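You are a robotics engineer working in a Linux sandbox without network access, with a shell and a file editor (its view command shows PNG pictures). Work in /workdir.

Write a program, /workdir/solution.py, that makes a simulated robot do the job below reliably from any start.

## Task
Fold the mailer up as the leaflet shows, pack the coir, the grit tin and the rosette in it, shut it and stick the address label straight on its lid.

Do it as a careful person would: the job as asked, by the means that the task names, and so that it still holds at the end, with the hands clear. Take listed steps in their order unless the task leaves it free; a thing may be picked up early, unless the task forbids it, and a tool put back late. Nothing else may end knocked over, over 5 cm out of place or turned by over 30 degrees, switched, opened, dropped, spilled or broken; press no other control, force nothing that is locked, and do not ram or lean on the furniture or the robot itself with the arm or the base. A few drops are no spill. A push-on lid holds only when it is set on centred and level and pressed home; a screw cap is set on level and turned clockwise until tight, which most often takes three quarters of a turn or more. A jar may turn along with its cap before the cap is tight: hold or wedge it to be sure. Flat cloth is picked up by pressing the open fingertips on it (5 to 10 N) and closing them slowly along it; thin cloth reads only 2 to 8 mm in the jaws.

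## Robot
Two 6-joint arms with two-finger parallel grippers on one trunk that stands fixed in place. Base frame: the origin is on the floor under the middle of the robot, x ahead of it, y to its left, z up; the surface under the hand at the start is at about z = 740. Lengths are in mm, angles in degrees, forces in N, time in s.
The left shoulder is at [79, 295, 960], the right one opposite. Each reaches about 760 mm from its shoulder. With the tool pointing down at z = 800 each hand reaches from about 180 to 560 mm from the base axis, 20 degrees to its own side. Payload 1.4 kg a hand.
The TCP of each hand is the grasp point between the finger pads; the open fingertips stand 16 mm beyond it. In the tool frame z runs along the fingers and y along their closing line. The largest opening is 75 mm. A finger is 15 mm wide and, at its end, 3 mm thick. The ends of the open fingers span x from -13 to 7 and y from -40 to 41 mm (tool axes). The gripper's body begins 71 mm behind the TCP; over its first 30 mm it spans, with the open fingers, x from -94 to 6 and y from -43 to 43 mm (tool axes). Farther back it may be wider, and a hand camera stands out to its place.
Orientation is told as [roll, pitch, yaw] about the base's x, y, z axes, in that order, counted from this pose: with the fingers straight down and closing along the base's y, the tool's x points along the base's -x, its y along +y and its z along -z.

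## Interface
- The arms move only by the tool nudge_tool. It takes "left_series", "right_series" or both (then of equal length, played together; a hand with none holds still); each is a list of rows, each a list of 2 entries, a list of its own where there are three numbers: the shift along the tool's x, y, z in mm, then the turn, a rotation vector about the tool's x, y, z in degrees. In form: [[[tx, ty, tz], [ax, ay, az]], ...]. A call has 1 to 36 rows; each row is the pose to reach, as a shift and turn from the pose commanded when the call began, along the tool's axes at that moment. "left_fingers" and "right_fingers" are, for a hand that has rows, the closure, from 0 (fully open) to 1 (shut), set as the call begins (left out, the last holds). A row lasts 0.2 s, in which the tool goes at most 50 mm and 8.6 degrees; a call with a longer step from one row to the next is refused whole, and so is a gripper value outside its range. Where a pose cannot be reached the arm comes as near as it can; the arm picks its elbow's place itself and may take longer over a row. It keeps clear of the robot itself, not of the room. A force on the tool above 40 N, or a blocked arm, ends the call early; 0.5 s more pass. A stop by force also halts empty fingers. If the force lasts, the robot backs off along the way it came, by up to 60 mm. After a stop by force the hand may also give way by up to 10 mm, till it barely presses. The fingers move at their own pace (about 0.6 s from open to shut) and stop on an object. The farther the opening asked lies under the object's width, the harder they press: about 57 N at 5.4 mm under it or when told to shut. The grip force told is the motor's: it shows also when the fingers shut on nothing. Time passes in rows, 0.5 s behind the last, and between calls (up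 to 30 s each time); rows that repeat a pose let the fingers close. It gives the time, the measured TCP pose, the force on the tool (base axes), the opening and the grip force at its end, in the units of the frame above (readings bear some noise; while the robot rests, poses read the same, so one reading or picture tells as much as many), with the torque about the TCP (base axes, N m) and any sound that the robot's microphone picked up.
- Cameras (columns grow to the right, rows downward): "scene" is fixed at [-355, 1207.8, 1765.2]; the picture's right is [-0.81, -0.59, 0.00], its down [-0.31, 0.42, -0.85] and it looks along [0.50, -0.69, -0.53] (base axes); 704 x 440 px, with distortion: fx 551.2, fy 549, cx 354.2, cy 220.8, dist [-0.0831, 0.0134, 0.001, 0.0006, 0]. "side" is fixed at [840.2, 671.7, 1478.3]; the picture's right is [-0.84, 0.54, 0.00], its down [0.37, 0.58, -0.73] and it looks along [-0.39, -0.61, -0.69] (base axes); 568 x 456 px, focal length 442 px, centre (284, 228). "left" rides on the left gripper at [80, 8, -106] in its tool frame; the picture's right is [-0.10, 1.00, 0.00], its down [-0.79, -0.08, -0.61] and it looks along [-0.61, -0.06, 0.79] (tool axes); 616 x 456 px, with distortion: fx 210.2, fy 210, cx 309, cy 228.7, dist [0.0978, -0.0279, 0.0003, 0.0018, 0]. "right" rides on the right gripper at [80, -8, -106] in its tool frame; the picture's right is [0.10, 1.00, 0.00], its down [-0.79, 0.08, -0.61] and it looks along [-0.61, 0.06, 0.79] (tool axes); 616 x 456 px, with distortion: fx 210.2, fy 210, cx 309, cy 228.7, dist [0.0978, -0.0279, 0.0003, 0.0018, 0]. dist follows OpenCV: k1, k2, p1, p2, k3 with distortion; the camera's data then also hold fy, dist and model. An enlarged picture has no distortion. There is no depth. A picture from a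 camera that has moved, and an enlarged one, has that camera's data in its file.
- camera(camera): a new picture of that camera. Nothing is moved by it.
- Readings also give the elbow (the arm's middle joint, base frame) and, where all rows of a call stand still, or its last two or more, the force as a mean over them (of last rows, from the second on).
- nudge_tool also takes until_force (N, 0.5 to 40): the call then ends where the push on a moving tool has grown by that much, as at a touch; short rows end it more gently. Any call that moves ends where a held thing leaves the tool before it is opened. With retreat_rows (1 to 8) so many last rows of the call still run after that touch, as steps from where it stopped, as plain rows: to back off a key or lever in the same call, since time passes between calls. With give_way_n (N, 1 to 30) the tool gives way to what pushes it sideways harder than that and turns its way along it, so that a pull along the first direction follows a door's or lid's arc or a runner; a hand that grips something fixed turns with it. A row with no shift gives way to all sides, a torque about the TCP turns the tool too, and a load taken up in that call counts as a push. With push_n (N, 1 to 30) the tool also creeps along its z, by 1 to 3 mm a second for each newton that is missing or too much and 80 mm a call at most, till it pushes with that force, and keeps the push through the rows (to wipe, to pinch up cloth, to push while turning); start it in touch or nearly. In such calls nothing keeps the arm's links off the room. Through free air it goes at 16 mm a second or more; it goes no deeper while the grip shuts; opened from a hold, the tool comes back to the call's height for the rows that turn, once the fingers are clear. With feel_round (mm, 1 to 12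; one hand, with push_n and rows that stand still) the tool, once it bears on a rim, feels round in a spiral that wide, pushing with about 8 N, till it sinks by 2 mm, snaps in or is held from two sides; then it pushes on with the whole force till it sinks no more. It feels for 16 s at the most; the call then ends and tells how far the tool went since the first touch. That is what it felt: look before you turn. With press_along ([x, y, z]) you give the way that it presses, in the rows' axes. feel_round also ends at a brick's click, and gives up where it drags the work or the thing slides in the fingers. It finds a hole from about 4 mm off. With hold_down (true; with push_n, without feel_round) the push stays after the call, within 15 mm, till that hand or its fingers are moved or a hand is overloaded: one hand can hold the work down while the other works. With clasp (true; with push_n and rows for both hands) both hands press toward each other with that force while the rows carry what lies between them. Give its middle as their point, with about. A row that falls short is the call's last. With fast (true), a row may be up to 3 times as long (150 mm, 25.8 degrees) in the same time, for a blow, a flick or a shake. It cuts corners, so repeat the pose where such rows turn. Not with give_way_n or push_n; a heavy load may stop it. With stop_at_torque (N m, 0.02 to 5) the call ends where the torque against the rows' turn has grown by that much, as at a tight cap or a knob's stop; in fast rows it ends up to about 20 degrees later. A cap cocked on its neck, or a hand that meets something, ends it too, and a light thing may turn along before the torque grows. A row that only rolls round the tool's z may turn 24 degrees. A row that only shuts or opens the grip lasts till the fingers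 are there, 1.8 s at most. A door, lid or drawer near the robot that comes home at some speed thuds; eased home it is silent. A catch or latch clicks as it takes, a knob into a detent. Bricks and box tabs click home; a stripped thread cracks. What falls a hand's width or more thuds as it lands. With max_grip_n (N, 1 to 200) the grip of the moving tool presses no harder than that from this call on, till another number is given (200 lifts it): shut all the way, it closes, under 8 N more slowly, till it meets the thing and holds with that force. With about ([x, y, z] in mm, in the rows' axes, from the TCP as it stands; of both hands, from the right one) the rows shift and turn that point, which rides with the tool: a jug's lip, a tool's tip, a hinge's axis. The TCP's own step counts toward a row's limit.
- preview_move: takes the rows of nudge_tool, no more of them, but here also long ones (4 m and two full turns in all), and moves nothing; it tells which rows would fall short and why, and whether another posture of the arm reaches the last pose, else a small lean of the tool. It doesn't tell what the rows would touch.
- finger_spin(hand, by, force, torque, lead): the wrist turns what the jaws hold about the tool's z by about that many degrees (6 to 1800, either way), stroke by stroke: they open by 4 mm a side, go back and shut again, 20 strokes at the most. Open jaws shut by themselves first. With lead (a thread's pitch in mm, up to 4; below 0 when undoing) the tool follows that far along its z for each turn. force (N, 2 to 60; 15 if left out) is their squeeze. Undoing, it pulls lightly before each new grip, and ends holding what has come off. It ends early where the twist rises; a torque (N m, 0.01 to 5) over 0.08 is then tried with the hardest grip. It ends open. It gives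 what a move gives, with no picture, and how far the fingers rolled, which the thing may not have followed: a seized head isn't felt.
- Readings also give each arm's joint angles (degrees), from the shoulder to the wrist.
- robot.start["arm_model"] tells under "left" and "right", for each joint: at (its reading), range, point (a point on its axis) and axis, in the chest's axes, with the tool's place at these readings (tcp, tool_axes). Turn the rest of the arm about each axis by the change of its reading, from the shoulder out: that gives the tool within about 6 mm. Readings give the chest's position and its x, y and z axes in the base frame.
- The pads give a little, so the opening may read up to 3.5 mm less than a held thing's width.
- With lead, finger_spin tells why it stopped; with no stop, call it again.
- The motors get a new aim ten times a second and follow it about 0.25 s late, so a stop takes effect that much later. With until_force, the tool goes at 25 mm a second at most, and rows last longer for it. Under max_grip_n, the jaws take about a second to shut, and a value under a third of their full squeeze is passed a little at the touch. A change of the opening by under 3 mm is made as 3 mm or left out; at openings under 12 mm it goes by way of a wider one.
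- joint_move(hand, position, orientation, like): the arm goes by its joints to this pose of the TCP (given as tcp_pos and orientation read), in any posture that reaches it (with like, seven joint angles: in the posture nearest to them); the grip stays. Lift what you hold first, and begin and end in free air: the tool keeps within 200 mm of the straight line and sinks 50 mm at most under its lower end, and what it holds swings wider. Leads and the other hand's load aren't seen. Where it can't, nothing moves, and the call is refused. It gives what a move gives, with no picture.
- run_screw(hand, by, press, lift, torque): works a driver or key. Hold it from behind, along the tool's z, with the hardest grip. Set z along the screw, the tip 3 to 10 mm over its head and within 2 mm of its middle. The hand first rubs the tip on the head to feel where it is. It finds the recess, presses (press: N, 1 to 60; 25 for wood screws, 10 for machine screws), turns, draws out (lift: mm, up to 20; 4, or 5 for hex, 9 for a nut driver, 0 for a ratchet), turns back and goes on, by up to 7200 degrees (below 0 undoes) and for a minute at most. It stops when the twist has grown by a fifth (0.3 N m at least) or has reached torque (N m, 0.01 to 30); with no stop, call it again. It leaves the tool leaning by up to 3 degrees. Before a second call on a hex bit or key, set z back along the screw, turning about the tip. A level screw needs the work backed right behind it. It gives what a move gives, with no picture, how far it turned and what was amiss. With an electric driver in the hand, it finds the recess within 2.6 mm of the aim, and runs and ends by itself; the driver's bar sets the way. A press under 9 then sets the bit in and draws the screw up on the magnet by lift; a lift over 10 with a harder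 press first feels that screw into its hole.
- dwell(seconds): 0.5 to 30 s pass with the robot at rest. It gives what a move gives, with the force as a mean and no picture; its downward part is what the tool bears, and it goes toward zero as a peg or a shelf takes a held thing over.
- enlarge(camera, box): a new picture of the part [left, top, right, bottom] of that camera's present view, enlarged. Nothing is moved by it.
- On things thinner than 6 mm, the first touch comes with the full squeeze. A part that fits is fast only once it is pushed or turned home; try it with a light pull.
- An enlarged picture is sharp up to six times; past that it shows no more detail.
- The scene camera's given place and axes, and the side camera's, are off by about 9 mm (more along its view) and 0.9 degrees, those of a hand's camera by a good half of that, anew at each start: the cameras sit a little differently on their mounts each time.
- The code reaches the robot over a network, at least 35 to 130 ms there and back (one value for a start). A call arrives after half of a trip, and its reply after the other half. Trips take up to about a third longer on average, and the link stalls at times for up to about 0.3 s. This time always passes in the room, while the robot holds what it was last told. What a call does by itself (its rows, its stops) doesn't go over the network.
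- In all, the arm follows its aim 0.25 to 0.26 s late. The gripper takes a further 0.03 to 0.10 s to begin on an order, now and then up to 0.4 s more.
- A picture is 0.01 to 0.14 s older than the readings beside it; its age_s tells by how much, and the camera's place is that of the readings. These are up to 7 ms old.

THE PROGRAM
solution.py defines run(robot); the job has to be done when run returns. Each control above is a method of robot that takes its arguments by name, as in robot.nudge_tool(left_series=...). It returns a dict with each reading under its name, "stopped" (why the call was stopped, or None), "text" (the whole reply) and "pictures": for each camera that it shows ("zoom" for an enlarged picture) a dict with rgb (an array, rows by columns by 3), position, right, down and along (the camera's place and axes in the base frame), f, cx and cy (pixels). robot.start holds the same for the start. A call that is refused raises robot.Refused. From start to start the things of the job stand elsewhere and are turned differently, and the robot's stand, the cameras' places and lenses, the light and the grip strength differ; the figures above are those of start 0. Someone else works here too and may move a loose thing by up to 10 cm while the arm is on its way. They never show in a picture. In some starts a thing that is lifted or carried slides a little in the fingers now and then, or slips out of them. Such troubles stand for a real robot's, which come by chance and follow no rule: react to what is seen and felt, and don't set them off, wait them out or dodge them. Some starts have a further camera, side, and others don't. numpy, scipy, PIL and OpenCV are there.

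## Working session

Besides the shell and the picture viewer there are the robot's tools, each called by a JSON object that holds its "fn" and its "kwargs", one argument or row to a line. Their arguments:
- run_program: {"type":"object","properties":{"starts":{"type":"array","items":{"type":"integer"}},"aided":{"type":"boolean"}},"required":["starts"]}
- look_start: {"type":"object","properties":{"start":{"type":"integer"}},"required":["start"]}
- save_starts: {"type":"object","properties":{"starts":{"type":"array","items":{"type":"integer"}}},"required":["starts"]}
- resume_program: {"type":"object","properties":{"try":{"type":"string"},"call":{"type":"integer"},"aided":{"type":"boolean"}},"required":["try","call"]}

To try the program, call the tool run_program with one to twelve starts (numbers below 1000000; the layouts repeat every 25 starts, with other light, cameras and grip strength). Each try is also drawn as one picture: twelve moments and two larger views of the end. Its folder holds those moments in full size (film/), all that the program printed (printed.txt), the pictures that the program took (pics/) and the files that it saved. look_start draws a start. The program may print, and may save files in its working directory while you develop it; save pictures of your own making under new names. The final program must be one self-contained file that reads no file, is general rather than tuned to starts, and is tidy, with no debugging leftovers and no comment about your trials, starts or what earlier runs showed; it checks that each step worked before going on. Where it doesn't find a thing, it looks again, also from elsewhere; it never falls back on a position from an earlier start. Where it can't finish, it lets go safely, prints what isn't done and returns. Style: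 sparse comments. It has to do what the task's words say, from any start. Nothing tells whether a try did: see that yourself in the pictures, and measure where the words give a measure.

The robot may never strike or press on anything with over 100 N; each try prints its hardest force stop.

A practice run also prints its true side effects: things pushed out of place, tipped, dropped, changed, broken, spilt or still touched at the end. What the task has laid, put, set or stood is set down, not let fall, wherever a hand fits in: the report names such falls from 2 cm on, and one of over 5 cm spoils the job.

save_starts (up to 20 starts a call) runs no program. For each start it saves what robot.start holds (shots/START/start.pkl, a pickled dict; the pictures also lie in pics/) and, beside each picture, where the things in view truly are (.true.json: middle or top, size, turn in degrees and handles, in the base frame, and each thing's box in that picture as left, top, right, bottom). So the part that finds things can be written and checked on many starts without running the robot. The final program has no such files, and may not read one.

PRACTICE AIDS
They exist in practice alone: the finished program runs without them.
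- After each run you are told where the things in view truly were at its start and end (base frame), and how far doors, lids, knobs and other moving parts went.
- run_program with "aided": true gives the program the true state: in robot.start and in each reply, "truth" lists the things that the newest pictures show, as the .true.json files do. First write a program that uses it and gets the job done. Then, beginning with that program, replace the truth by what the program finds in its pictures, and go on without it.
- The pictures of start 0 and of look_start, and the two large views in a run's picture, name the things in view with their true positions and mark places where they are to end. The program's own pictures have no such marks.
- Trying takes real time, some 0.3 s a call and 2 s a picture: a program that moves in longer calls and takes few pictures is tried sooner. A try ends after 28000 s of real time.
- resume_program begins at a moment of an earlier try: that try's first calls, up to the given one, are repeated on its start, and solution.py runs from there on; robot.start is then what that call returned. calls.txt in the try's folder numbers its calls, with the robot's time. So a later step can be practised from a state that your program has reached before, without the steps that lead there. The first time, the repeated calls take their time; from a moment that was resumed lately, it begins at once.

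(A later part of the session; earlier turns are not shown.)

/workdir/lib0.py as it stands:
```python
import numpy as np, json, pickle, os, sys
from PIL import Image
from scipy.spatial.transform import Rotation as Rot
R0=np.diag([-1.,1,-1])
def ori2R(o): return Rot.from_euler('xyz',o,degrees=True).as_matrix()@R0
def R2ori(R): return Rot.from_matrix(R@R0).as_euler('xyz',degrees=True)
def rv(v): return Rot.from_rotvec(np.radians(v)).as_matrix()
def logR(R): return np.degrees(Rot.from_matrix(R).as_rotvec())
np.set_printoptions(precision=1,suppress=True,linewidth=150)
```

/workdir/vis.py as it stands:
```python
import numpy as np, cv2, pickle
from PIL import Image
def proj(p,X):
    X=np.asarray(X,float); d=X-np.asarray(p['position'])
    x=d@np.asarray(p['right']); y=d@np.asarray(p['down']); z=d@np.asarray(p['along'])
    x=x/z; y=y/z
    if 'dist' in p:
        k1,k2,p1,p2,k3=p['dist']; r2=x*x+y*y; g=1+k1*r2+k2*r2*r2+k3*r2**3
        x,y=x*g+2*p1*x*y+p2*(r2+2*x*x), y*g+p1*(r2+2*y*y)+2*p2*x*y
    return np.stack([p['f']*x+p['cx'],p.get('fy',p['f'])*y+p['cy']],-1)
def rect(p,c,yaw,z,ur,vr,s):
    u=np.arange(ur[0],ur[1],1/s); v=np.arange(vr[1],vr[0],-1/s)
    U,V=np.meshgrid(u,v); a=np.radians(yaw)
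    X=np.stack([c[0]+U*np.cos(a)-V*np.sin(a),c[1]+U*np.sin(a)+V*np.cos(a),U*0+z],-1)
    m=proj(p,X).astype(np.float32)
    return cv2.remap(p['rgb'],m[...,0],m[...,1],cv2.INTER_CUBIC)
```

{"fn": "run_program", "kwargs": {
  "starts": [7],
  "aided": true
}}

```text
start 7: the program crashed; ended at 2 s after 2 calls; force stops 0; side effects: none; picture: runs/006_start7/film.png
truly, at the start (base frame, mm): mailer middle [361.0, 91.0, 741.0], turned -71.0 degrees; coir middle [435.0, 462.0, 760.0], turned -81.0 degrees; mailer inside top [365.0, 92.0, 743.0], turned -71.0 degrees; grit tin middle [351.0, 448.0, 760.0], turned -81.0 degrees; rosette middle [268.0, 436.0, 766.0], turned -81.0 degrees; address label middle [455.0, -295.0, 815.0], turned -108.0 degrees; mailer front wall middle [268.0, 59.0, 741.0], turned to 0.0 degrees (shut 90.0, open 0.0); mailer right front ear middle [310.0, -63.0, 741.0], turned to -0.0 degrees (shut 90.0, open 0.0); mailer right outer wall middle [405.0, -40.0, 741.0], turned to 0.0 degrees (shut 90.0, open 0.0); mailer right wall top middle [417.0, -76.0, 741.0], turned to 0.0 degrees (shut 90.0, open 0.0); mailer right inner wall middle [429.0, -111.0, 741.0], turned to 0.0 degrees (shut 90.0, open 0.0); mailer left front ear middle [228.0, 181.0, 741.0], turned to -0.0 degrees (shut 90.0, open 0.0); mailer left inner wall middle [293.0, 292.0, 741.0], turned to 0.0 degrees (shut 90.0, open 0.0); mailer left wall top middle [305.0, 257.0, 741.0], turned to 0.0 degrees (shut 90.0, open 0.0); mailer back wall middle [455.0, 122.0, 741.0], turned to -0.0 degrees (shut 90.0, open 0.0); mailer right back ear middle [494.0, 0.0, 741.0], turned to 0.0 degrees (shut 90.0, open 0.0)
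truly, at the end (base frame, mm): mailer middle [361.0, 91.0, 741.0], turned -71.0 degrees; coir middle [435.0, 462.0, 760.0], turned -81.0 degrees; mailer inside top [365.0, 92.0, 743.0], turned -71.0 degrees; grit tin middle [351.0, 448.0, 760.0], turned -81.0 degrees; rosette middle [268.0, 436.0, 766.0], turned -81.0 degrees; address label middle [455.0, -295.0, 815.0], turned -108.0 degrees; mailer left inner wall middle [293.0, 292.0, 741.0], turned to 0.0 degrees (shut 90.0, open 0.0); mailer left wall top middle [305.0, 257.0, 741.0], turned to 0.0 degrees (shut 90.0, open 0.0); goods board middle [351.0, 448.0, 744.0], turned -81.0 degrees; mailer left outer wall middle [317.0, 221.0, 741.0], turned to 0.0 degrees (shut 90.0, open 0.0); mailer left back ear middle [412.0, 244.0, 741.0], turned to 0.0 degrees (shut 90.0, open 0.0); mailer left front ear middle [228.0, 181.0, 741.0], turned to -0.0 degrees (shut 90.0, open 0.0); label feeder middle [490.0, -307.0, 777.0], turned -108.0 degrees; mailer left lid wing middle [509.0, 265.0, 741.0], turned to 0.0 degrees (shut 90.0, open 0.0); mailer back wall middle [455.0, 122.0, 741.0], turned to -0.0 degrees (shut 90.0, open 0.0); mailer front wall middle [268.0, 59.0, 741.0], turned to 0.0 degrees (shut 90.0, open 0.0)
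truly, parts that move: mailer front wall turns from 90 (shut) to 0 (open) degrees: 0 at the start, 0 to 0 on the way, 0 at the end; mailer right front ear turns from 90 (shut) to 0 (open) degrees: -0 at the start, -0 to -0 on the way, -0 at the end; mailer right outer wall turns from 90 (shut) to 0 (open) degrees: 0 at the start, 0 to 0 on the way, 0 at the end; mailer right wall top turns from 90 (shut) to 0 (open) degrees: 0 at the start, 0 to 0 on the way, 0 at the end; mailer right inner wall turns from 90 (shut) to 0 (open) degrees: 0 at the start, 0 to 0 on the way, 0 at the end; mailer left front ear turns from 90 (shut) to 0 (open) degrees: -0 at the start, -0 to -0 on the way, -0 at the end; mailer left inner wall turns from 90 (shut) to 0 (open) degrees: 0 at the start, 0 to 0 on the way, 0 at the end; mailer left wall top turns from 90 (shut) to 0 (open) degrees: 0 at the start, 0 to 0 on the way, 0 at the end
Traceback (most recent call last):
  File "solution.py", line 16, in run
    r=robot.joint_move(hand='left',position=[520,100,900],orientation=[0,0,0])
Refused: it found no way there; nothing moved
```

```bash
cd /workdir; python3 -c "
from lib0 import *
np.set_printoptions(precision=2)
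for s in [0,1,2,5]:
  d=pickle.load(open(f'shots/{s}/start.pkl','rb'))
  for h in ['left','right']:
    m=d['arm_model'][h]
    P=np.array(m['point']);A=np.array(m['axis']);t=np.array(m['tcp']);T=np.array(m['tool_axes']).T
    q=np.array(m['at']); want=np.array([0,0,0,90,90,90,0.])
    for i in range(7):
        if i==2: continue
        R=rv(A[i]*(want[i]-q[i]))
        for j in range(i+1,7): P[j]=P[i]+R@(P[j]-P[i]); A[j]=R@A[j]
        t=P[i]+R@(t-P[i]); T=R@T
    print(s,h,P[[0,1,3,4,5,6]].round(1).tolist(),A[[0,1,3,4,5,6]].round(2).tolist(),t,T.round(3).tolist())
"
sed -i 's/\[520,100,900\]/[430,150,860]/' solution.py
```

```text
0 left [[60.0, 300.0, -40.9], [80.0, 300.0, 0.0], [80.0, 300.0, 264.0], [325.0, 300.0, 324.1], [364.5, 300.0, 250.0], [325.0, 300.0, 214.8]] [[0.0, 0.0, -1.0], [-0.0, 1.0, 0.0], [-0.0, 1.0, 0.0], [-0.0, 1.0, 0.0], [1.0, 0.0, -0.0], [-0.0, -0.0, 1.0]] [280.94 300.02  83.72] [[-1.0, -0.0, 0.0], [-0.0, 1.0, 0.0], [0.0, -0.0, -1.0]]
0 right [[60.0, -300.0, -40.9], [80.0, -300.0, -0.0], [80.0, -299.9, 264.0], [325.0, -300.0, 324.0], [364.5, -300.0, 250.0], [325.0, -300.0, 214.7]] [[0.0, 0.0, 1.0], [-0.0, 1.0, 0.0], [-0.0, 1.0, -0.0], [-0.0, 1.0, -0.0], [-1.0, -0.0, 0.0], [-0.0, 0.0, -1.0]] [ 281.01 -300.03   83.67] [[-1.0, -0.0, -0.0], [-0.0, 1.0, 0.0], [0.0, 0.0, -1.0]]
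1 left [[60.0, 300.0, -40.9], [79.9, 300.0, 0.0], [80.0, 300.0, 264.0], [325.0, 300.0, 324.0], [364.5, 300.0, 250.0], [325.0, 300.0, 214.7]] [[0.0, 0.0, -1.0], [0.0, 1.0, 0.0], [0.0, 1.0, -0.0], [0.0, 1.0, -0.0], [1.0, -0.0, -0.0], [0.0, -0.0, 1.0]] [280.97 299.92  83.66] [[-1.0, 0.0, -0.0], [0.0, 1.0, 0.0], [0.0, 0.0, -1.0]]
1 right [[60.0, -300.0, -40.9], [80.0, -299.9, 0.0], [80.0, -300.0, 264.0], [325.0, -300.0, 324.0], [364.6, -300.0, 250.0], [325.0, -300.0, 214.7]] [[0.0, 0.0, 1.0], [-0.0, 1.0, 0.0], [-0.0, 1.0, -0.0], [-0.0, 1.0, -0.0], [-1.0, -0.0, 0.0], [-0.0, -0.0, -1.0]] [ 280.99 -299.98   83.7 ] [[-1.0, -0.0, -0.0], [-0.0, 1.0, -0.0], [0.0, -0.0, -1.0]]
2 left [[60.0, 300.0, -40.9], [80.0, 300.0, 0.0], [79.9, 300.0, 264.0], [325.0, 300.0, 324.0], [364.5, 300.0, 250.1], [325.0, 300.0, 214.7]] [[0.0, 0.0, -1.0], [-0.0, 1.0, 0.0], [-0.0, 1.0, -0.0], [-0.0, 1.0, -0.0], [1.0, 0.0, 0.0], [-0.0, -0.0, 1.0]] [281.08 299.98  83.7 ] [[-1.0, -0.0, 0.0], [-0.0, 1.0, 0.0], [-0.0, 0.0, -1.0]]
2 right [[60.0, -300.0, -40.9], [80.0, -300.0, 0.0], [80.0, -300.0, 264.0], [325.0, -300.0, 324.1], [364.5, -300.0, 250.0], [325.0, -299.9, 214.8]] [[0.0, 0.0, 1.0], [-0.0, 1.0, 0.0], [-0.0, 1.0, 0.0], [-0.0, 1.0, 0.0], [-1.0, -0.0, -0.0], [0.0, -0.0, -1.0]] [ 281.11 -299.98   83.75] [[-1.0, -0.0, 0.0], [-0.0, 1.0, -0.0], [-0.0, -0.0, -1.0]]
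5 left [[60.0, 300.0, -40.9], [80.0, 300.0, 0.0], [80.0, 299.9, 264.0], [325.0, 300.0, 324.0], [364.5, 299.9, 250.0], [325.0, 299.9, 214.7]] [[0.0, 0.0, -1.0], [0.0, 1.0, 0.0], [0.0, 1.0, -0.0], [0.0, 1.0, -0.0], [1.0, -0.0, -0.0], [0.0, 0.0, 1.0]] [281.03 299.94  83.69] [[-1.0, 0.0, -0.0], [0.0, 1.0, -0.0], [0.0, -0.0, -1.0]]
5 right [[60.0, -300.0, -40.9], [80.0, -300.0, 0.0], [80.0, -300.0, 264.0], [325.0, -300.0, 324.0], [364.5, -300.0, 250.0], [325.0, -300.1, 214.7]] [[0.0, 0.0, 1.0], [0.0, 1.0, 0.0], [0.0, 1.0, -0.0], [0.0, 1.0, -0.0], [-1.0, 0.0, 0.0], [-0.0, 0.0, -1.0]] [ 281.   -300.05   83.68] [[-1.0, 0.0, -0.0], [0.0, 1.0, 0.0], [0.0, 0.0, -1.0]]
```

{"fn": "run_program", "kwargs": {
  "starts": [7],
  "aided": true
}}

```text
start 7: the program ran to its end; ended at 7 s after 9 calls; force stops 0; side effects: none; picture: runs/007_start7/film.png
truly, at the start (base frame, mm): mailer middle [361.0, 91.0, 741.0], turned -71.0 degrees; coir middle [435.0, 462.0, 760.0], turned -81.0 degrees; mailer inside top [365.0, 92.0, 743.0], turned -71.0 degrees; grit tin middle [351.0, 448.0, 760.0], turned -81.0 degrees; rosette middle [268.0, 436.0, 766.0], turned -81.0 degrees; address label middle [455.0, -295.0, 815.0], turned -108.0 degrees; mailer front wall middle [268.0, 59.0, 741.0], turned to 0.0 degrees (shut 90.0, open 0.0); mailer right front ear middle [310.0, -63.0, 741.0], turned to -0.0 degrees (shut 90.0, open 0.0); mailer right outer wall middle [405.0, -40.0, 741.0], turned to 0.0 degrees (shut 90.0, open 0.0); mailer right wall top middle [417.0, -76.0, 741.0], turned to 0.0 degrees (shut 90.0, open 0.0); mailer right inner wall middle [429.0, -111.0, 741.0], turned to 0.0 degrees (shut 90.0, open 0.0); mailer left front ear middle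 [228.0, 181.0, 741.0], turned to -0.0 degrees (shut 90.0, open 0.0); mailer left inner wall middle [293.0, 292.0, 741.0], turned to 0.0 degrees (shut 90.0, open 0.0); mailer left wall top middle [305.0, 257.0, 741.0], turned to 0.0 degrees (shut 90.0, open 0.0); mailer back wall middle [455.0, 122.0, 741.0], turned to -0.0 degrees (shut 90.0, open 0.0); mailer right back ear middle [494.0, 0.0, 741.0], turned to 0.0 degrees (shut 90.0, open 0.0)
truly, at the end (base frame, mm): mailer middle [361.0, 91.0, 741.0], turned -71.0 degrees; coir middle [435.0, 462.0, 760.0], turned -81.0 degrees; mailer inside top [365.0, 92.0, 743.0], turned -71.0 degrees; grit tin middle [351.0, 448.0, 760.0], turned -81.0 degrees; rosette middle [268.0, 436.0, 766.0], turned -81.0 degrees; address label middle [455.0, -295.0, 815.0], turned -108.0 degrees; mailer back wall middle [455.0, 122.0, 741.0], turned to -0.0 degrees (shut 90.0, open 0.0); mailer left back ear middle [412.0, 244.0, 741.0], turned to 0.0 degrees (shut 90.0, open 0.0); mailer lid middle [546.0, 153.0, 741.0], turned to -0.0 degrees (shut 90.0, open 0.0); mailer left outer wall middle [317.0, 221.0, 741.0], turned to 0.0 degrees (shut 90.0, open 0.0); mailer left lid wing middle [509.0, 265.0, 741.0], turned to 0.0 degrees (shut 90.0, open 0.0); mailer left wall top middle [305.0, 257.0, 741.0], turned to 0.0 degrees (shut 90.0, open 0.0); mailer right back ear middle [494.0, 0.0, 741.0], turned to 0.0 degrees (shut 90.0, open 0.0); mailer front wall middle [268.0, 59.0, 741.0], turned to 0.0 degrees (shut 90.0, open 0.0); mailer right lid wing middle [585.0, 41.0, 741.0], turned to 0.0 degrees (shut 90.0, open 0.0); mailer left inner wall middle [293.0, 292.0, 741.0], turned to 0.0 degrees (shut 90.0, open 0.0)
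truly, parts that move: mailer front wall turns from 90 (shut) to 0 (open) degrees: 0 at the start, 0 to 0 on the way, 0 at the end; mailer right front ear turns from 90 (shut) to 0 (open) degrees: -0 at the start, -0 to -0 on the way, -0 at the end; mailer right outer wall turns from 90 (shut) to 0 (open) degrees: 0 at the start, 0 to 0 on the way, 0 at the end; mailer right wall top turns from 90 (shut) to 0 (open) degrees: 0 at the start, 0 to 0 on the way, 0 at the end; mailer right inner wall turns from 90 (shut) to 0 (open) degrees: 0 at the start, 0 to 0 on the way, 0 at the end; mailer left front ear turns from 90 (shut) to 0 (open) degrees: -0 at the start, -0 to -0 on the way, -0 at the end; mailer left inner wall turns from 90 (shut) to 0 (open) degrees: 0 at the start, 0 to 0 on the way, 0 at the end; mailer left wall top turns from 90 (shut) to 0 (open) degrees: 0 at the start, 0 to 0 on the way, 0 at the end
ol's z of", 'chest position', 'chest axes', 'stops so far', 'truth', 'pictures']) dict_keys([])
time_s: 6.4
left_tcp_pos: [429.1, 151.0, 852.3]
left_orientation: [-0.2, 0.1, -0.3]
left_wrist_force: [-4.7, 1.4, 0.9]
left_mean force: [-3.11, 0.61, 1.42]
left_moment: [-0.01, 0.02, -0.02]
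left_grip_width: 0.0
left_grasp_force: 39.2
left_joint angles: [19.8, 41.8, 0.0, 76.8, 61.5, 89.8, 19.5]
left_elbow: [244.0, 233.9, 1157.0]
right_tcp_pos: [278.8, -474.9, 997.9]
right_orientation: [-1.4, 0.0, -5.3]
right_wrist_force: [-2.3, 2.7, -1.9]
right_mean force: [-2.93, 1.86, -1.38]
right_moment: [0.11, -0.02, -0.01]
right_grip_width: 75.1
right_grasp_force: 0.1
right_joint angles: [-33.7, 9.5, 0.0, 90.2, 79.6, 91.2, -28.3]
right_elbow: [113.0, -335.0, 1219.9]
left joints allow a turn about the tool's z of: [140.0, -100.0]
chest position: [-0.2, 0.1, 960.1]
chest axes: [[1.0, 0.0, 0.0], [0.0, 1.0, 0.0], [0.0, 0.0, 1.0]]
stops so far: 1
{'name': 'mailer back wall', 'centre': [455.0, 122.0, 741.0], 'moves': 'turns', 'axis': [0.32, -0.95, 0.0], 'pivot': [422.0, 111.0, 741.0], 'now': -0.0, 'shut_open': [90.0, 0.0]}
{'name': 'mailer left back ear', 'centre': [412.0, 244.0, 741.0], 'handles': [[401.0, 264.0, 741.0]], 'moves': 'turns', 'axis': [0.95, 0.32, 0.0], 'pivot': [423.0, 217.0, 741.0], 'now': 0.0, 'shut_open': [90.0, 0.0]}
{'name': 'mailer lid', 'centre': [546.0, 153.0, 741.0], 'moves': 'turns', 'axis': [0.32, -0.95, 0.0], 'pivot': [487.0, 133.0, 741.0], 'now': -0.0, 'shut_open': [90.0, 0.0]}
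{'name': 'mailer left lid wing', 'centre': [509.0, 265.0, 741.0], 'handles': [[513.0, 294.0, 741.0]], 'moves': 'turns', 'axis': [0.95, 0.32, 0.0], 'pivot': [515.0, 240.0, 741.0], 'now': 0.0, 'shut_open': [90.0, 0.0]}
{'name': 'mailer right back ear', 'centre': [494.0, 0.0, 741.0], 'handles': [[498.0, -24.0, 741.0]], 'moves': 'turns', 'axis': [-0.95, -0.32, 0.0], 'pivot': [487.0, 28.0, 741.0], 'now': 0.0, 'shut_open': [90.0, 0.0]}
{'name': 'mailer right lid wing', 'centre': [585.0, 41.0, 741.0], 'handles': [[605.0, 21.0, 741.0]], 'moves': 'turns', 'axis': [-0.95, -0.32, 0.0], 'pivot': [574.0, 65.0, 741.0], 'now': 0.0, 'shut_open': [90.0, 0.0]}
dict_keys(['mailer', 'coir', 'mailer inside', 'grit tin', 'rosette', 'address label', 'mailer back wall', 'mailer left back ear', 'mailer lid', 'mailer left outer wall', 'mailer left lid wing', 'mailer left wall top', 'mailer right back ear', 'mailer front wall', 'mailer left inner wall', 'mailer right lid wing', 'mailer right outer wall'])
```

```bash
cd /workdir; grep -v "joint angles\|elbow\|chest\|^{" runs/007_start7/printed.txt | head -42 | cut -c1-400;  python3 -c "
from PIL import Image
d='runs/007_start7/'
W=Image.new('RGB',(704+568,456*2))
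for j,n in enumerate(['g0','g1','g2','g3']): W.paste(Image.open(d+n+'.png'),((j%2)*704,(j//2)*456))
W.save('v/a.png')
"
```

```text
time_s: 3.1
left_tcp_pos: [425.9, 152.7, 861.6]
left_orientation: [0.0, 0.7, -1.9]
left_wrist_force: [-6.8, 1.9, 0.2]
left_moment: [0.06, 0.02, -0.05]
left_grip_width: 75.1
left_grasp_force: 0.1
right_tcp_pos: [278.4, -474.9, 997.8]
right_orientation: [-1.3, 0.0, -5.3]
right_wrist_force: [-5.1, 3.7, -3.4]
right_moment: [0.06, -0.02, 0.08]
right_grip_width: 75.1
right_grasp_force: 0.1
stops so far: 1
time_s: 4.3
left_tcp_pos: [429.8, 150.1, 853.1]
left_orientation: [-0.2, 0.0, -0.4]
left_wrist_force: [-1.9, 0.1, 2.2]
left_mean force: [-1.01, 0.04, 2.43]
left_moment: [0.01, 0.05, -0.05]
left_grip_width: 75.1
left_grasp_force: 0.0
right_tcp_pos: [278.8, -474.9, 997.9]
right_orientation: [-1.4, 0.0, -5.3]
right_wrist_force: [-4.0, 2.3, -1.6]
right_mean force: [-3.83, 2.45, -2.04]
right_moment: [0.1, 0.02, 0.08]
right_grip_width: 75.1
right_grasp_force: 0.2
left joints allow a turn about the tool's z of: [140.0, -100.0]
time_s: 6.4
left_tcp_pos: [429.1, 151.0, 852.3]
left_orientation: [-0.2, 0.1, -0.3]
left_wrist_force: [-4.7, 1.4, 0.9]
left_mean force: [-3.11, 0.61, 1.42]
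left_moment: [-0.01, 0.02, -0.02]
left_grip_width: 0.0
left_grasp_force: 39.2
right_tcp_pos: [278.8, -474.9, 997.9]
right_orientation: [-1.4, 0.0, -5.3]
right_wrist_force: [-2.3, 2.7, -1.9]
right_mean force: [-2.93, 1.86, -1.38]
```

View /workdir/v/a.png

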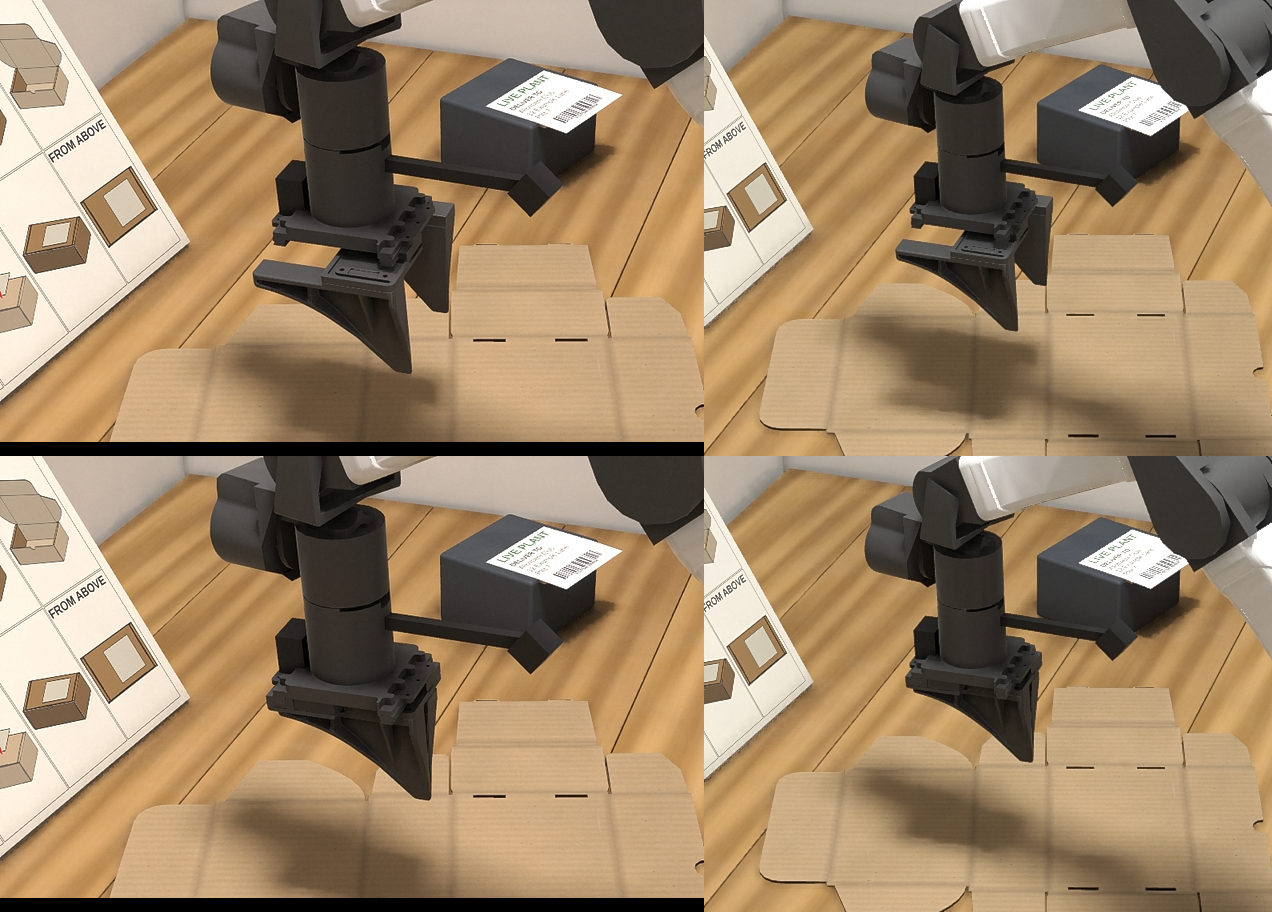

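```bash
cd /workdir; cat >> lib0.py <<'E'
from vis import proj
SG={'left':1,'right':-1}
LIM=np.array([[-148,173],[-88,118],[2,175],[-88,88],[2,178],[-118,118.]])
def unit(v):
    v=np.asarray(v,float); return v/np.linalg.norm(v)
def fk(h,q):
    s=SG[h]
    P=np.array([[60,300*s,919],[80,300*s,960],[80,300*s,1224],[325,300*s,1284],[325,300*s,1210],[325,300*s,1174.7],[281,300*s,1043.7]],float)
    A=np.array([[0,0,-s],[0,1,0],[0,1,0],[0,1,0],[s,0,0],[0,0,s]],float); T=R0.copy()
    dq=np.array(q,float)-[0,0,90,90,90,0]
    for i in range(6):
        R=rv(A[i]*dq[i]); P[i+1:]=P[i]+(P[i+1:]-P[i])@R.T; A[i+1:]=A[i+1:]@R.T; T=R@T
    return P,A,T
def ik(h,p,R):
    s=SG[h]; W=np.asarray(p,float)+R@[-44,0,-166.3]-[60,300*s,960]
    az=np.arctan2(W[1],W[0]); Rz=rv([0,0,np.degrees(az)]); W=Rz.T@W; T=Rz.T@R
    z=T[:,2]; pitch=np.arctan2(-z[0],-z[2]); side=np.arcsin(np.clip(z[1],-1,1))
    X=W[0]-20+74*np.sin(pitch); Z=W[2]+74*np.cos(pitch)
    L1,L2=264,np.hypot(245,60); D=np.hypot(X,Z)
    c=(D*D-L1*L1-L2*L2)/(2*L1*L2); e=np.arccos(np.clip(c,-1,1))
    q2=np.arctan2(X,Z)-np.arctan2(L2*np.sin(e),L1+L2*np.cos(e)); q3=e+np.arctan2(60,245)
    M=(rv([0,np.degrees(pitch),0])@rv([np.degrees(side),0,0])).T@T@R0
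    q=np.degrees([-s*az,q2,q3,np.pi+pitch-q2-q3,np.pi/2+s*side,s*np.arctan2(M[1,0],M[0,0])])
    m=min((q-LIM[:,0]).min(),(LIM[:,1]-q).min(),(L1+L2-D)*.5)
    return q,m
def toolR(z,x):
    z=unit(z); x=unit(x-z*np.dot(x,z)); return np.stack([x,np.cross(z,x),z],1)
class Bot:
    def __init__(s,robot):
        s.r=robot; s.last=robot.start; s.cmd={}; s.th={}; s.note(robot.start)
        for h in SG: s.sync(h)
    def note(s,r):
        if 'left_tcp_pos' in r: s.last=r
        for t in r.get('truth',[]): s.th[t['name']]=t
        return r
    def pose(s,h): return np.array(s.last[h+'_tcp_pos']),ori2R(s.last[h+'_orientation'])
    def F(s,h): return np.array(s.last.get(h+'_mean force',s.last[h+'_wrist_force']))
    def sync(s,h): s.cmd[h]=s.pose(h)
    def go(s,step=25,turn=6,hold=0,grip={},**kw):
        ways={h:kw.pop(h) for h in SG if h in kw}
        ways={h:[s.cmd[h]]+[(np.array(p,float),R) for p,R in (w if isinstance(w,list) else [w])] for h,w in ways.items()}
        rows={h:[] for h in ways}
        for k in range(1,max(len(w) for w in ways.values())):
            seg={h:(w[min(k-1,len(w)-1)],w[min(k,len(w)-1)]) for h,w in ways.items()}
            n=max(int(np.ceil(max(np.linalg.norm(b[0]-a[0])/step,np.linalg.norm(logR(a[1].T@b[1]))/turn,1e-3))) for a,b in seg.values())
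            for h,(a,b) in seg.items():
                d=logR(a[1].T@b[1])
                rows[h]+=[(a[0]+(b[0]-a[0])*i/n,a[1]@rv(d*i/n)) for i in range(1,n+1)]
        for h in rows: rows[h]+=[rows[h][-1]]*hold
        N=len(next(iter(rows.values())))
        for i in range(0,N,36):
            a=dict(kw)
            for h in rows:
                p0,Rc=s.cmd[h]
                a[h+'_series']=[[(Rc.T@(p-p0)).round(3).tolist(),logR(Rc.T@R).round(3).tolist()] for p,R in rows[h][i:i+36]]
                if h in grip: a[h+'_fingers']=float(grip[h])
            r=s.note(s.r.nudge_tool(**a))
            for h in rows: s.cmd[h]=rows[h][i:i+36][-1]
            if r['stopped']:
                print('  STOP',r['stopped'])
                for h in rows: s.sync(h)
                break
        return r
    def show(s,tag,*hs):
        for h in hs or SG:
            p,R=s.pose(h)
            print(f"{tag} t={s.last['time_s']} {h} p={p} err={p-s.cmd[h][0]} rot={logR(R@s.cmd[h][1].T)} F={s.F(h)} w={s.last[h+'_grip_width']}")
    def angles(s,*keys):
        print('   ',' | '.join(f"{n[7:]} {t['now']:.0f}" for n,t in s.th.items() if 'now' in t and (any(k in n for k in keys) if keys else abs(t['now'])>1.5)),'| M',s.th['mailer']['centre'],s.th['mailer']['yaw'],s.th['mailer']['tilt'])
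    def zoom(s,cam,X,w,name):
        c=proj(s.r.start['pictures'][cam] if cam in s.r.start.get('pictures',{}) else s.pic(cam),X)
        H,W=(440,704) if cam=='scene' else (456,568)
        h=w*H/W; x=np.clip(c[0],w,W-w); y=np.clip(c[1],h,H-h)
        r=s.note(s.r.enlarge(camera=cam,box=[int(x-w),int(y-h),int(x+w),int(y+h)]))
        p=r['pictures']['zoom']; Image.fromarray(p['rgb']).save(name+'.png'); return p
    def pic(s,cam,name=None):
        p=s.note(s.r.camera(camera=cam))['pictures'][cam]
        if name: Image.fromarray(p['rgb']).save(name+'.png')
        return p
E
python3 -c "
from lib0 import *
for s in [0,1,2,5]:
  d=pickle.load(open(f'shots/{s}/start.pkl','rb'))
  for h in SG:
    print(ik(h,d[h+'_tcp_pos'],ori2R(d[h+'_orientation'])),d[h+'_joint angles'])
for h in SG:
  q=[20,30,80,40,60,50]; P,A,T=fk(h,q); print(ik(h,P[-1],T))
d=pickle.load(open(f'shots/7/start.pkl','rb'))
for c in ['scene','side']: print(d['pictures'][c]['position'],d['pictures'][c]['along']*100)
C=d['pictures']['scene']['position']; p=np.array([380,200,880.]); v=unit(p-C)
z=unit(np.array([0,0,-1])+v*v[2])
for x in [v,-v,np.cross(v,z),-np.cross(v,z)]: print(x*10,ik('left',p,toolR(z,x)))
"
cat > solution.py <<'E'
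import sys; sys.path.insert(0,'/workdir')
from lib0 import *
def run(robot):
    B=Bot(robot); pics={}
    B.go(right=([300,-350,980],R0),hold=2); B.show('a','right')
    C=robot.start['pictures']['scene']['position']; p=np.array([380,250,880.]); v=unit(p-C)
    z=unit(np.array([0,0,-1])+v*v[2])
    k=0
    for x in [v,np.cross(v,z),-np.cross(v,z),-v]:
        R=toolR(z,x)
        if ik('left',p,R)[1]<0: continue
        for g in [0,1]:
            B.go(left=(p,R),hold=4,grip={'left':g}); B.show('b','left')
            for w,off in [(130,-70),(55,-15)]:
                q=B.zoom('scene',p+R@[-10,0,off],w,'g%d'%k); q['pose']=B.pose('left'); pics[k]=q; k+=1
        B.go(left=(p,toolR(z,np.array([-1,0,0]))))
    pickle.dump(pics,open('pics.pkl','wb'))
E
```

```text
(array([13.8, 10.1, 91.9, 77.7, 89.9, 13.3]), np.float64(10.284165726425556)) [13.8, 10.0, 0.0, 91.9, 77.7, 89.9, 13.3]
(array([44. , 17. , 90.3, 72.3, 90.5, 43.5]), np.float64(15.664837137101614)) [44.0, 17.0, 0.0, 90.3, 72.3, 90.5, 43.5]
(array([-44.2,   3. ,  96.5,  80.4,  90.5, -43.7]), np.float64(7.642724150919406)) [-44.2, 3.0, 0.0, 96.4, 80.4, 90.5, -43.7]
(array([45.8, 20.7, 85.3, 73.7, 90.1, 45.2]), np.float64(14.337195453146975)) [45.8, 20.6, 0.0, 85.3, 73.6, 90.1, 45.2]
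(array([-52.8,  22.3,  83.2,  73.9,  90.4, -52.3]), np.float64(14.08190667998791)) [-52.8, 22.3, 0.0, 83.2, 73.9, 90.5, -52.4]
(array([46.4, 21.7, 83.9, 74.3, 89.5, 45.8]), np.float64(13.672983886067684)) [46.4, 21.6, 0.0, 84.0, 74.3, 89.5, 45.8]
(array([26.6,  8.1, 90.5, 80.9, 90.4, 26. ]), np.float64(7.13851485522423)) [26.6, 8.1, 0.0, 90.6, 80.8, 90.4, 26.0]
(array([39.8,  8.3, 88.7, 82.6, 90.2, 39.2]), np.float64(5.379628221234526)) [39.8, 8.3, 0.0, 88.7, 82.6, 90.1, 39.2]
(array([20., 30., 80., 40., 60., 50.]), np.float64(41.91242147295668))
(array([20., 30., 80., 40., 60., 50.]), np.float64(41.91242147295668))
[ 143.7  895.3 1404.5] [ 24.7 -77.  -58.8]
[ -44.3 1519.9 1774.6] [ 28.  -81.  -51.5]
[ 2.6 -7.7 -5.8] (array([ 24.9,  33.5,  87.1,  85.7, 114.9, 139.6]), np.float64(-21.552959087683405))
[-2.6  7.7  5.8] (array([ 31.9,  49.9,  71.2,  87.8, 111.6, -33.7]), np.float64(0.24551032778720128))
[9.5 3.2 0. ] (array([  33.6,   35.7,   90.1,   83.7,  110.8, -122.1]), np.float64(-4.0922470280444685))
[-9.5 -3.2 -0. ] (array([ 24.3,  48.3,  67.8,  89.9, 115.1,  49. ]), np.float64(-1.8954981541593128))
```

{"fn": "run_program", "kwargs": {
  "starts": [7]
}}

```text
start 7: the program ran to its end; ended at 21 s after 15 calls; force stops 0; side effects: none; picture: runs/008_start7/film.png
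truly, at the start (base frame, mm): mailer middle [361.0, 91.0, 741.0], turned -71.0 degrees; coir middle [435.0, 462.0, 760.0], turned -81.0 degrees; mailer inside top [365.0, 92.0, 743.0], turned -71.0 degrees; grit tin middle [351.0, 448.0, 760.0], turned -81.0 degrees; rosette middle [268.0, 436.0, 766.0], turned -81.0 degrees; address label middle [455.0, -295.0, 815.0], turned -108.0 degrees; mailer front wall middle [268.0, 59.0, 741.0], turned to 0.0 degrees (shut 90.0, open 0.0); mailer right front ear middle [310.0, -63.0, 741.0], turned to -0.0 degrees (shut 90.0, open 0.0); mailer right outer wall middle [405.0, -40.0, 741.0], turned to 0.0 degrees (shut 90.0, open 0.0); mailer right wall top middle [417.0, -76.0, 741.0], turned to 0.0 degrees (shut 90.0, open 0.0); mailer right inner wall middle [429.0, -111.0, 741.0], turned to 0.0 degrees (shut 90.0, open 0.0); mailer left front ear middle [228.0, 181.0, 741.0], turned to -0.0 degrees (shut 90.0, open 0.0); mailer left inner wall middle [293.0, 292.0, 741.0], turned to 0.0 degrees (shut 90.0, open 0.0); mailer left wall top middle [305.0, 257.0, 741.0], turned to 0.0 degrees (shut 90.0, open 0.0); mailer back wall middle [455.0, 122.0, 741.0], turned to -0.0 degrees (shut 90.0, open 0.0); mailer right back ear middle [494.0, 0.0, 741.0], turned to 0.0 degrees (shut 90.0, open 0.0)
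truly, at the end (base frame, mm): mailer middle [361.0, 91.0, 741.0], turned -71.0 degrees; coir middle [435.0, 462.0, 760.0], turned -81.0 degrees; mailer inside top [365.0, 92.0, 743.0], turned -71.0 degrees; grit tin middle [351.0, 448.0, 760.0], turned -81.0 degrees; rosette middle [268.0, 436.0, 766.0], turned -81.0 degrees; address label middle [455.0, -295.0, 815.0], turned -108.0 degrees; mailer left back ear middle [412.0, 244.0, 741.0], turned to 0.0 degrees (shut 90.0, open 0.0); mailer left outer wall middle [317.0, 221.0, 741.0], turned to 0.0 degrees (shut 90.0, open 0.0); mailer left wall top middle [305.0, 257.0, 741.0], turned to 0.0 degrees (shut 90.0, open 0.0); mailer left inner wall middle [293.0, 292.0, 741.0], turned to 0.0 degrees (shut 90.0, open 0.0); mailer left lid wing middle [509.0, 265.0, 741.0], turned to 0.0 degrees (shut 90.0, open 0.0); mailer back wall middle [455.0, 122.0, 741.0], turned to -0.0 degrees (shut 90.0, open 0.0); mailer left front ear middle [228.0, 181.0, 741.0], turned to -0.0 degrees (shut 90.0, open 0.0); mailer lid middle [546.0, 153.0, 741.0], turned to -0.0 degrees (shut 90.0, open 0.0); goods board middle [351.0, 448.0, 744.0], turned -81.0 degrees; mailer front wall middle [268.0, 59.0, 741.0], turned to 0.0 degrees (shut 90.0, open 0.0)
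truly, parts that move: mailer front wall turns from 90 (shut) to 0 (open) degrees: 0 at the start, 0 to 0 on the way, 0 at the end; mailer right front ear turns from 90 (shut) to 0 (open) degrees: -0 at the start, -0 to -0 on the way, -0 at the end; mailer right outer wall turns from 90 (shut) to 0 (open) degrees: 0 at the start, 0 to 0 on the way, 0 at the end; mailer right wall top turns from 90 (shut) to 0 (open) degrees: 0 at the start, 0 to 0 on the way, 0 at the end; mailer right inner wall turns from 90 (shut) to 0 (open) degrees: 0 at the start, 0 to 0 on the way, 0 at the end; mailer left front ear turns from 90 (shut) to 0 (open) degrees: -0 at the start, -0 to -0 on the way, -0 at the end; mailer left inner wall turns from 90 (shut) to 0 (open) degrees: 0 at the start, 0 to 0 on the way, 0 at the end; mailer left wall top turns from 90 (shut) to 0 (open) degrees: 0 at the start, 0 to 0 on the way, 0 at the end
a t=4.0 right p=[ 301.2 -350.5  980. ] err=[ 1.2 -0.5  0. ] rot=[-0.5 -0.3 -0.2] F=[-4.9  0.9 -2.8] w=75.1
b t=6.9 left p=[381.1 248.5 880.5] err=[ 1.1 -1.5  0.5] rot=[-0.7 -0.2 -0.1] F=[-6.   2.3  0.1] w=75.1
b t=9.3 left p=[381.2 248.9 880.1] err=[ 1.2 -1.1  0.1] rot=[-0.6 -0.  -0.1] F=[-3.8  1.4  0.6] w=0.0
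b t=14.8 left p=[379.9 252.3 880.6] err=[-0.1  2.3  0.6] rot=[1.  0.1 0.4] F=[ 6.9 -3.8 -1.7] w=75.1
b t=17.2 left p=[381.1 251.1 881.3] err=[1.1 1.1 1.3] rot=[ 0.5 -0.3  0.1] F=[ 0.5  0.2 -0.2] w=0.0
```

```bash
cd /workdir; python3 -c "
from lib0 import *
import cv2
P=pickle.load(open('runs/008_start7/pics.pkl','rb'))
def tv(p,axis,off,s=4):
    t,R=p['pose']; u=np.arange(-110,110,1/s); v=np.arange(-130,30,1/s); U,V=np.meshgrid(u,v)
    L=np.stack([U*0+off,U,V] if axis==0 else [U,U*0+off,V],-1)
    m=proj(p,t+L@R.T).astype(np.float32); im=cv2.remap(p['rgb'],m[...,0],m[...,1],cv2.INTER_CUBIC)
    im=(255*(im/255.)**.55).astype(np.uint8)
    for g in range(-100,111,20): cv2.line(im,((g+110)*s,0),((g+110)*s,640),(0,0,255) if g else (255,0,0),1)
    for g in range(-120,31,20): cv2.line(im,(0,(g+130)*s),(880,(g+130)*s),(0,0,255) if g else (255,0,0),1)
    return im
W=np.vstack([np.hstack([tv(P[0],0,-10),tv(P[2],0,-10)]),np.hstack([tv(P[4],1,0),tv(P[6],1,0)])])
Image.fromarray(W).save('v/a.png')
"
```

```text
(no output)
```

View /workdir/v/a.png

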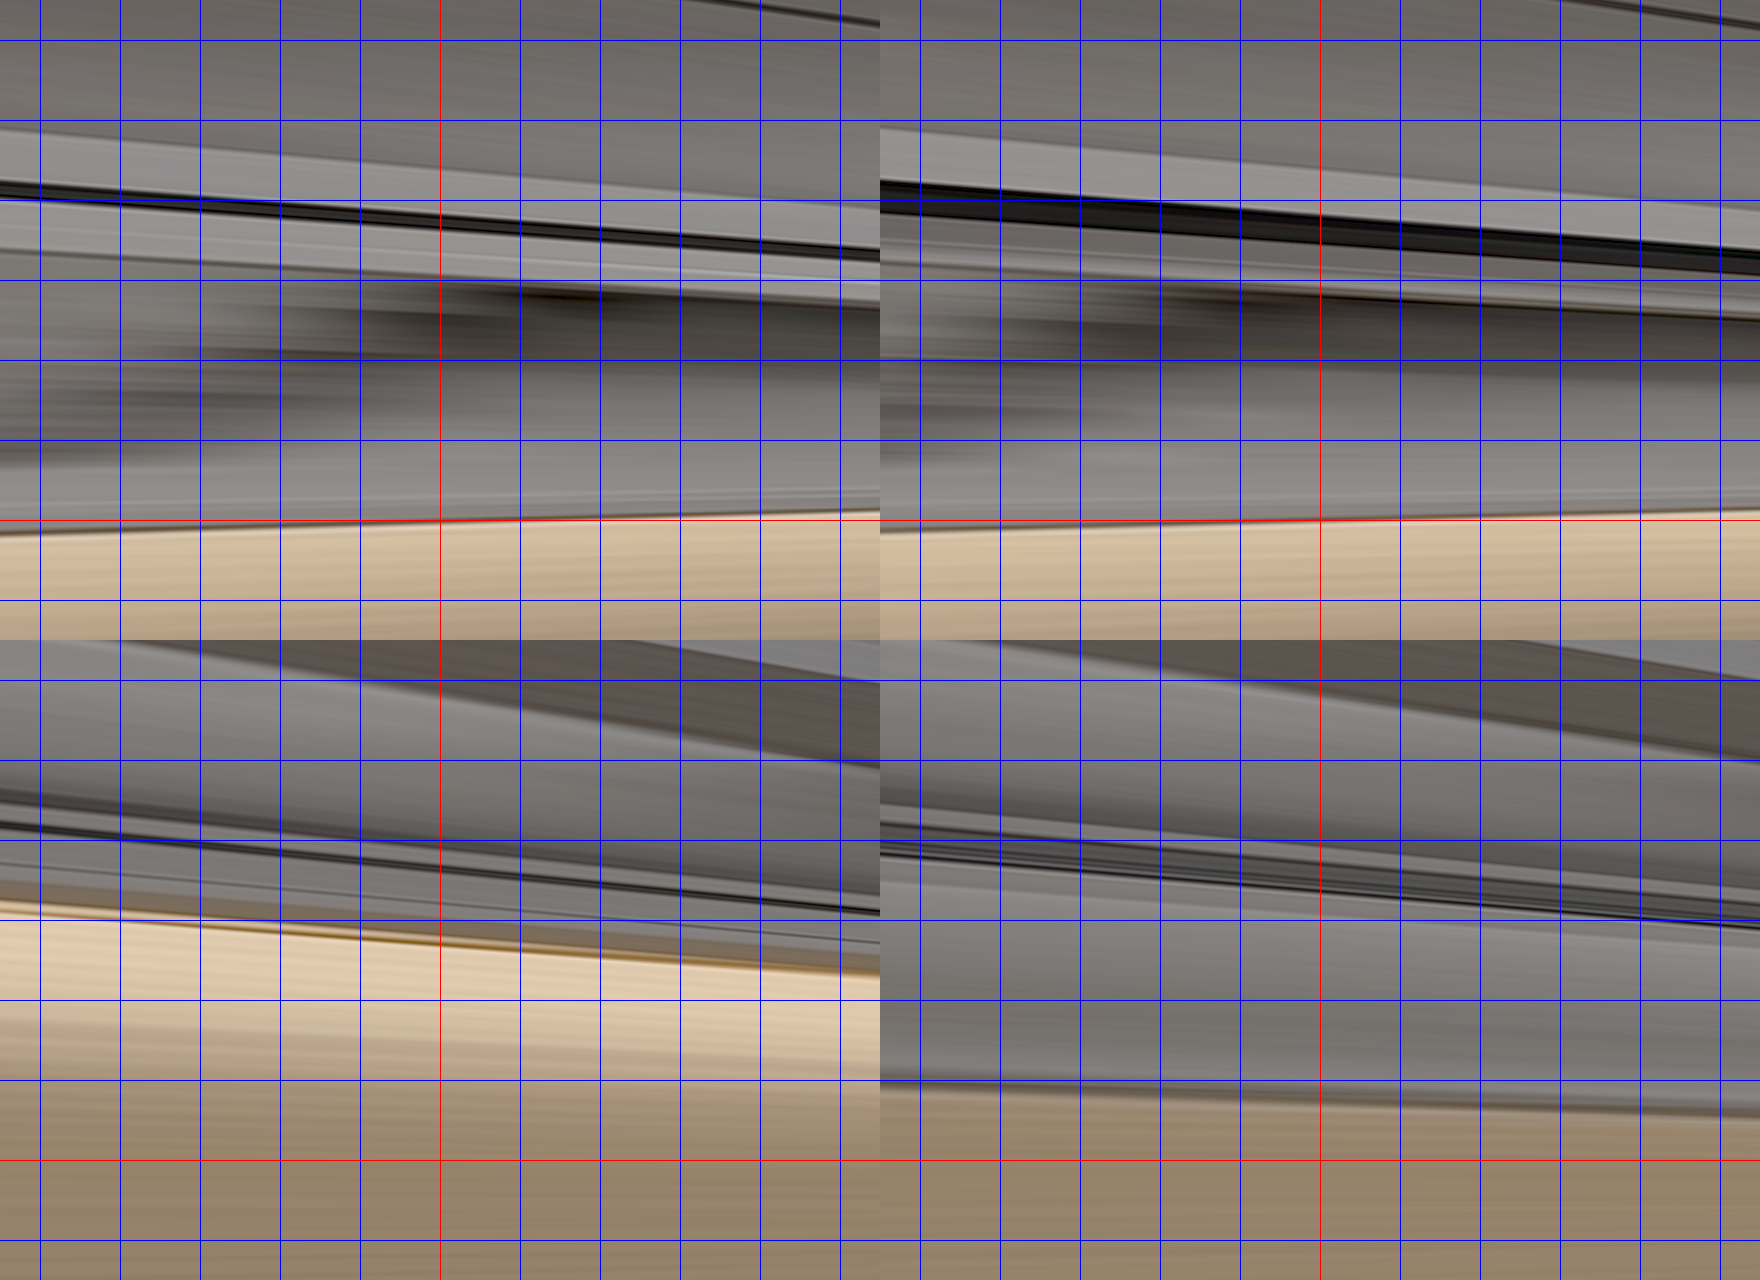

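```bash
cd /workdir; python3 -c "
from lib0 import *
import cv2
P=pickle.load(open('runs/008_start7/pics.pkl','rb'))
def tv(p,axis,off,s=3):
    t,R=p['pose']; u=np.arange(-110,110,1/s); v=np.arange(-130,30,1/s); U,V=np.meshgrid(u,v)
    L=np.stack([U*0+off,U,V] if axis==0 else [U,U*0+off,V],-1)
    m=proj(p,t+L@R.T).astype(np.float32); im=cv2.remap(p['rgb'],m[...,0],m[...,1],cv2.INTER_CUBIC)
    im=(255*(im/255.)**.55).astype(np.uint8)
    for g in range(-100,111,20): cv2.line(im,((g+110)*s,0),((g+110)*s,640),(0,0,255) if g else (255,0,0),1)
    for g in range(-120,31,20): cv2.line(im,(0,(g+130)*s),(880,(g+130)*s),(0,0,255) if g else (255,0,0),1)
    return im
W=np.vstack([np.hstack([tv(P[0],1,0),tv(P[2],1,0)]),np.hstack([tv(P[4],0,-5),tv(P[6],0,-5)])])
Image.fromarray(W).save('v/a.png')
"
```

```text
(no output)
```

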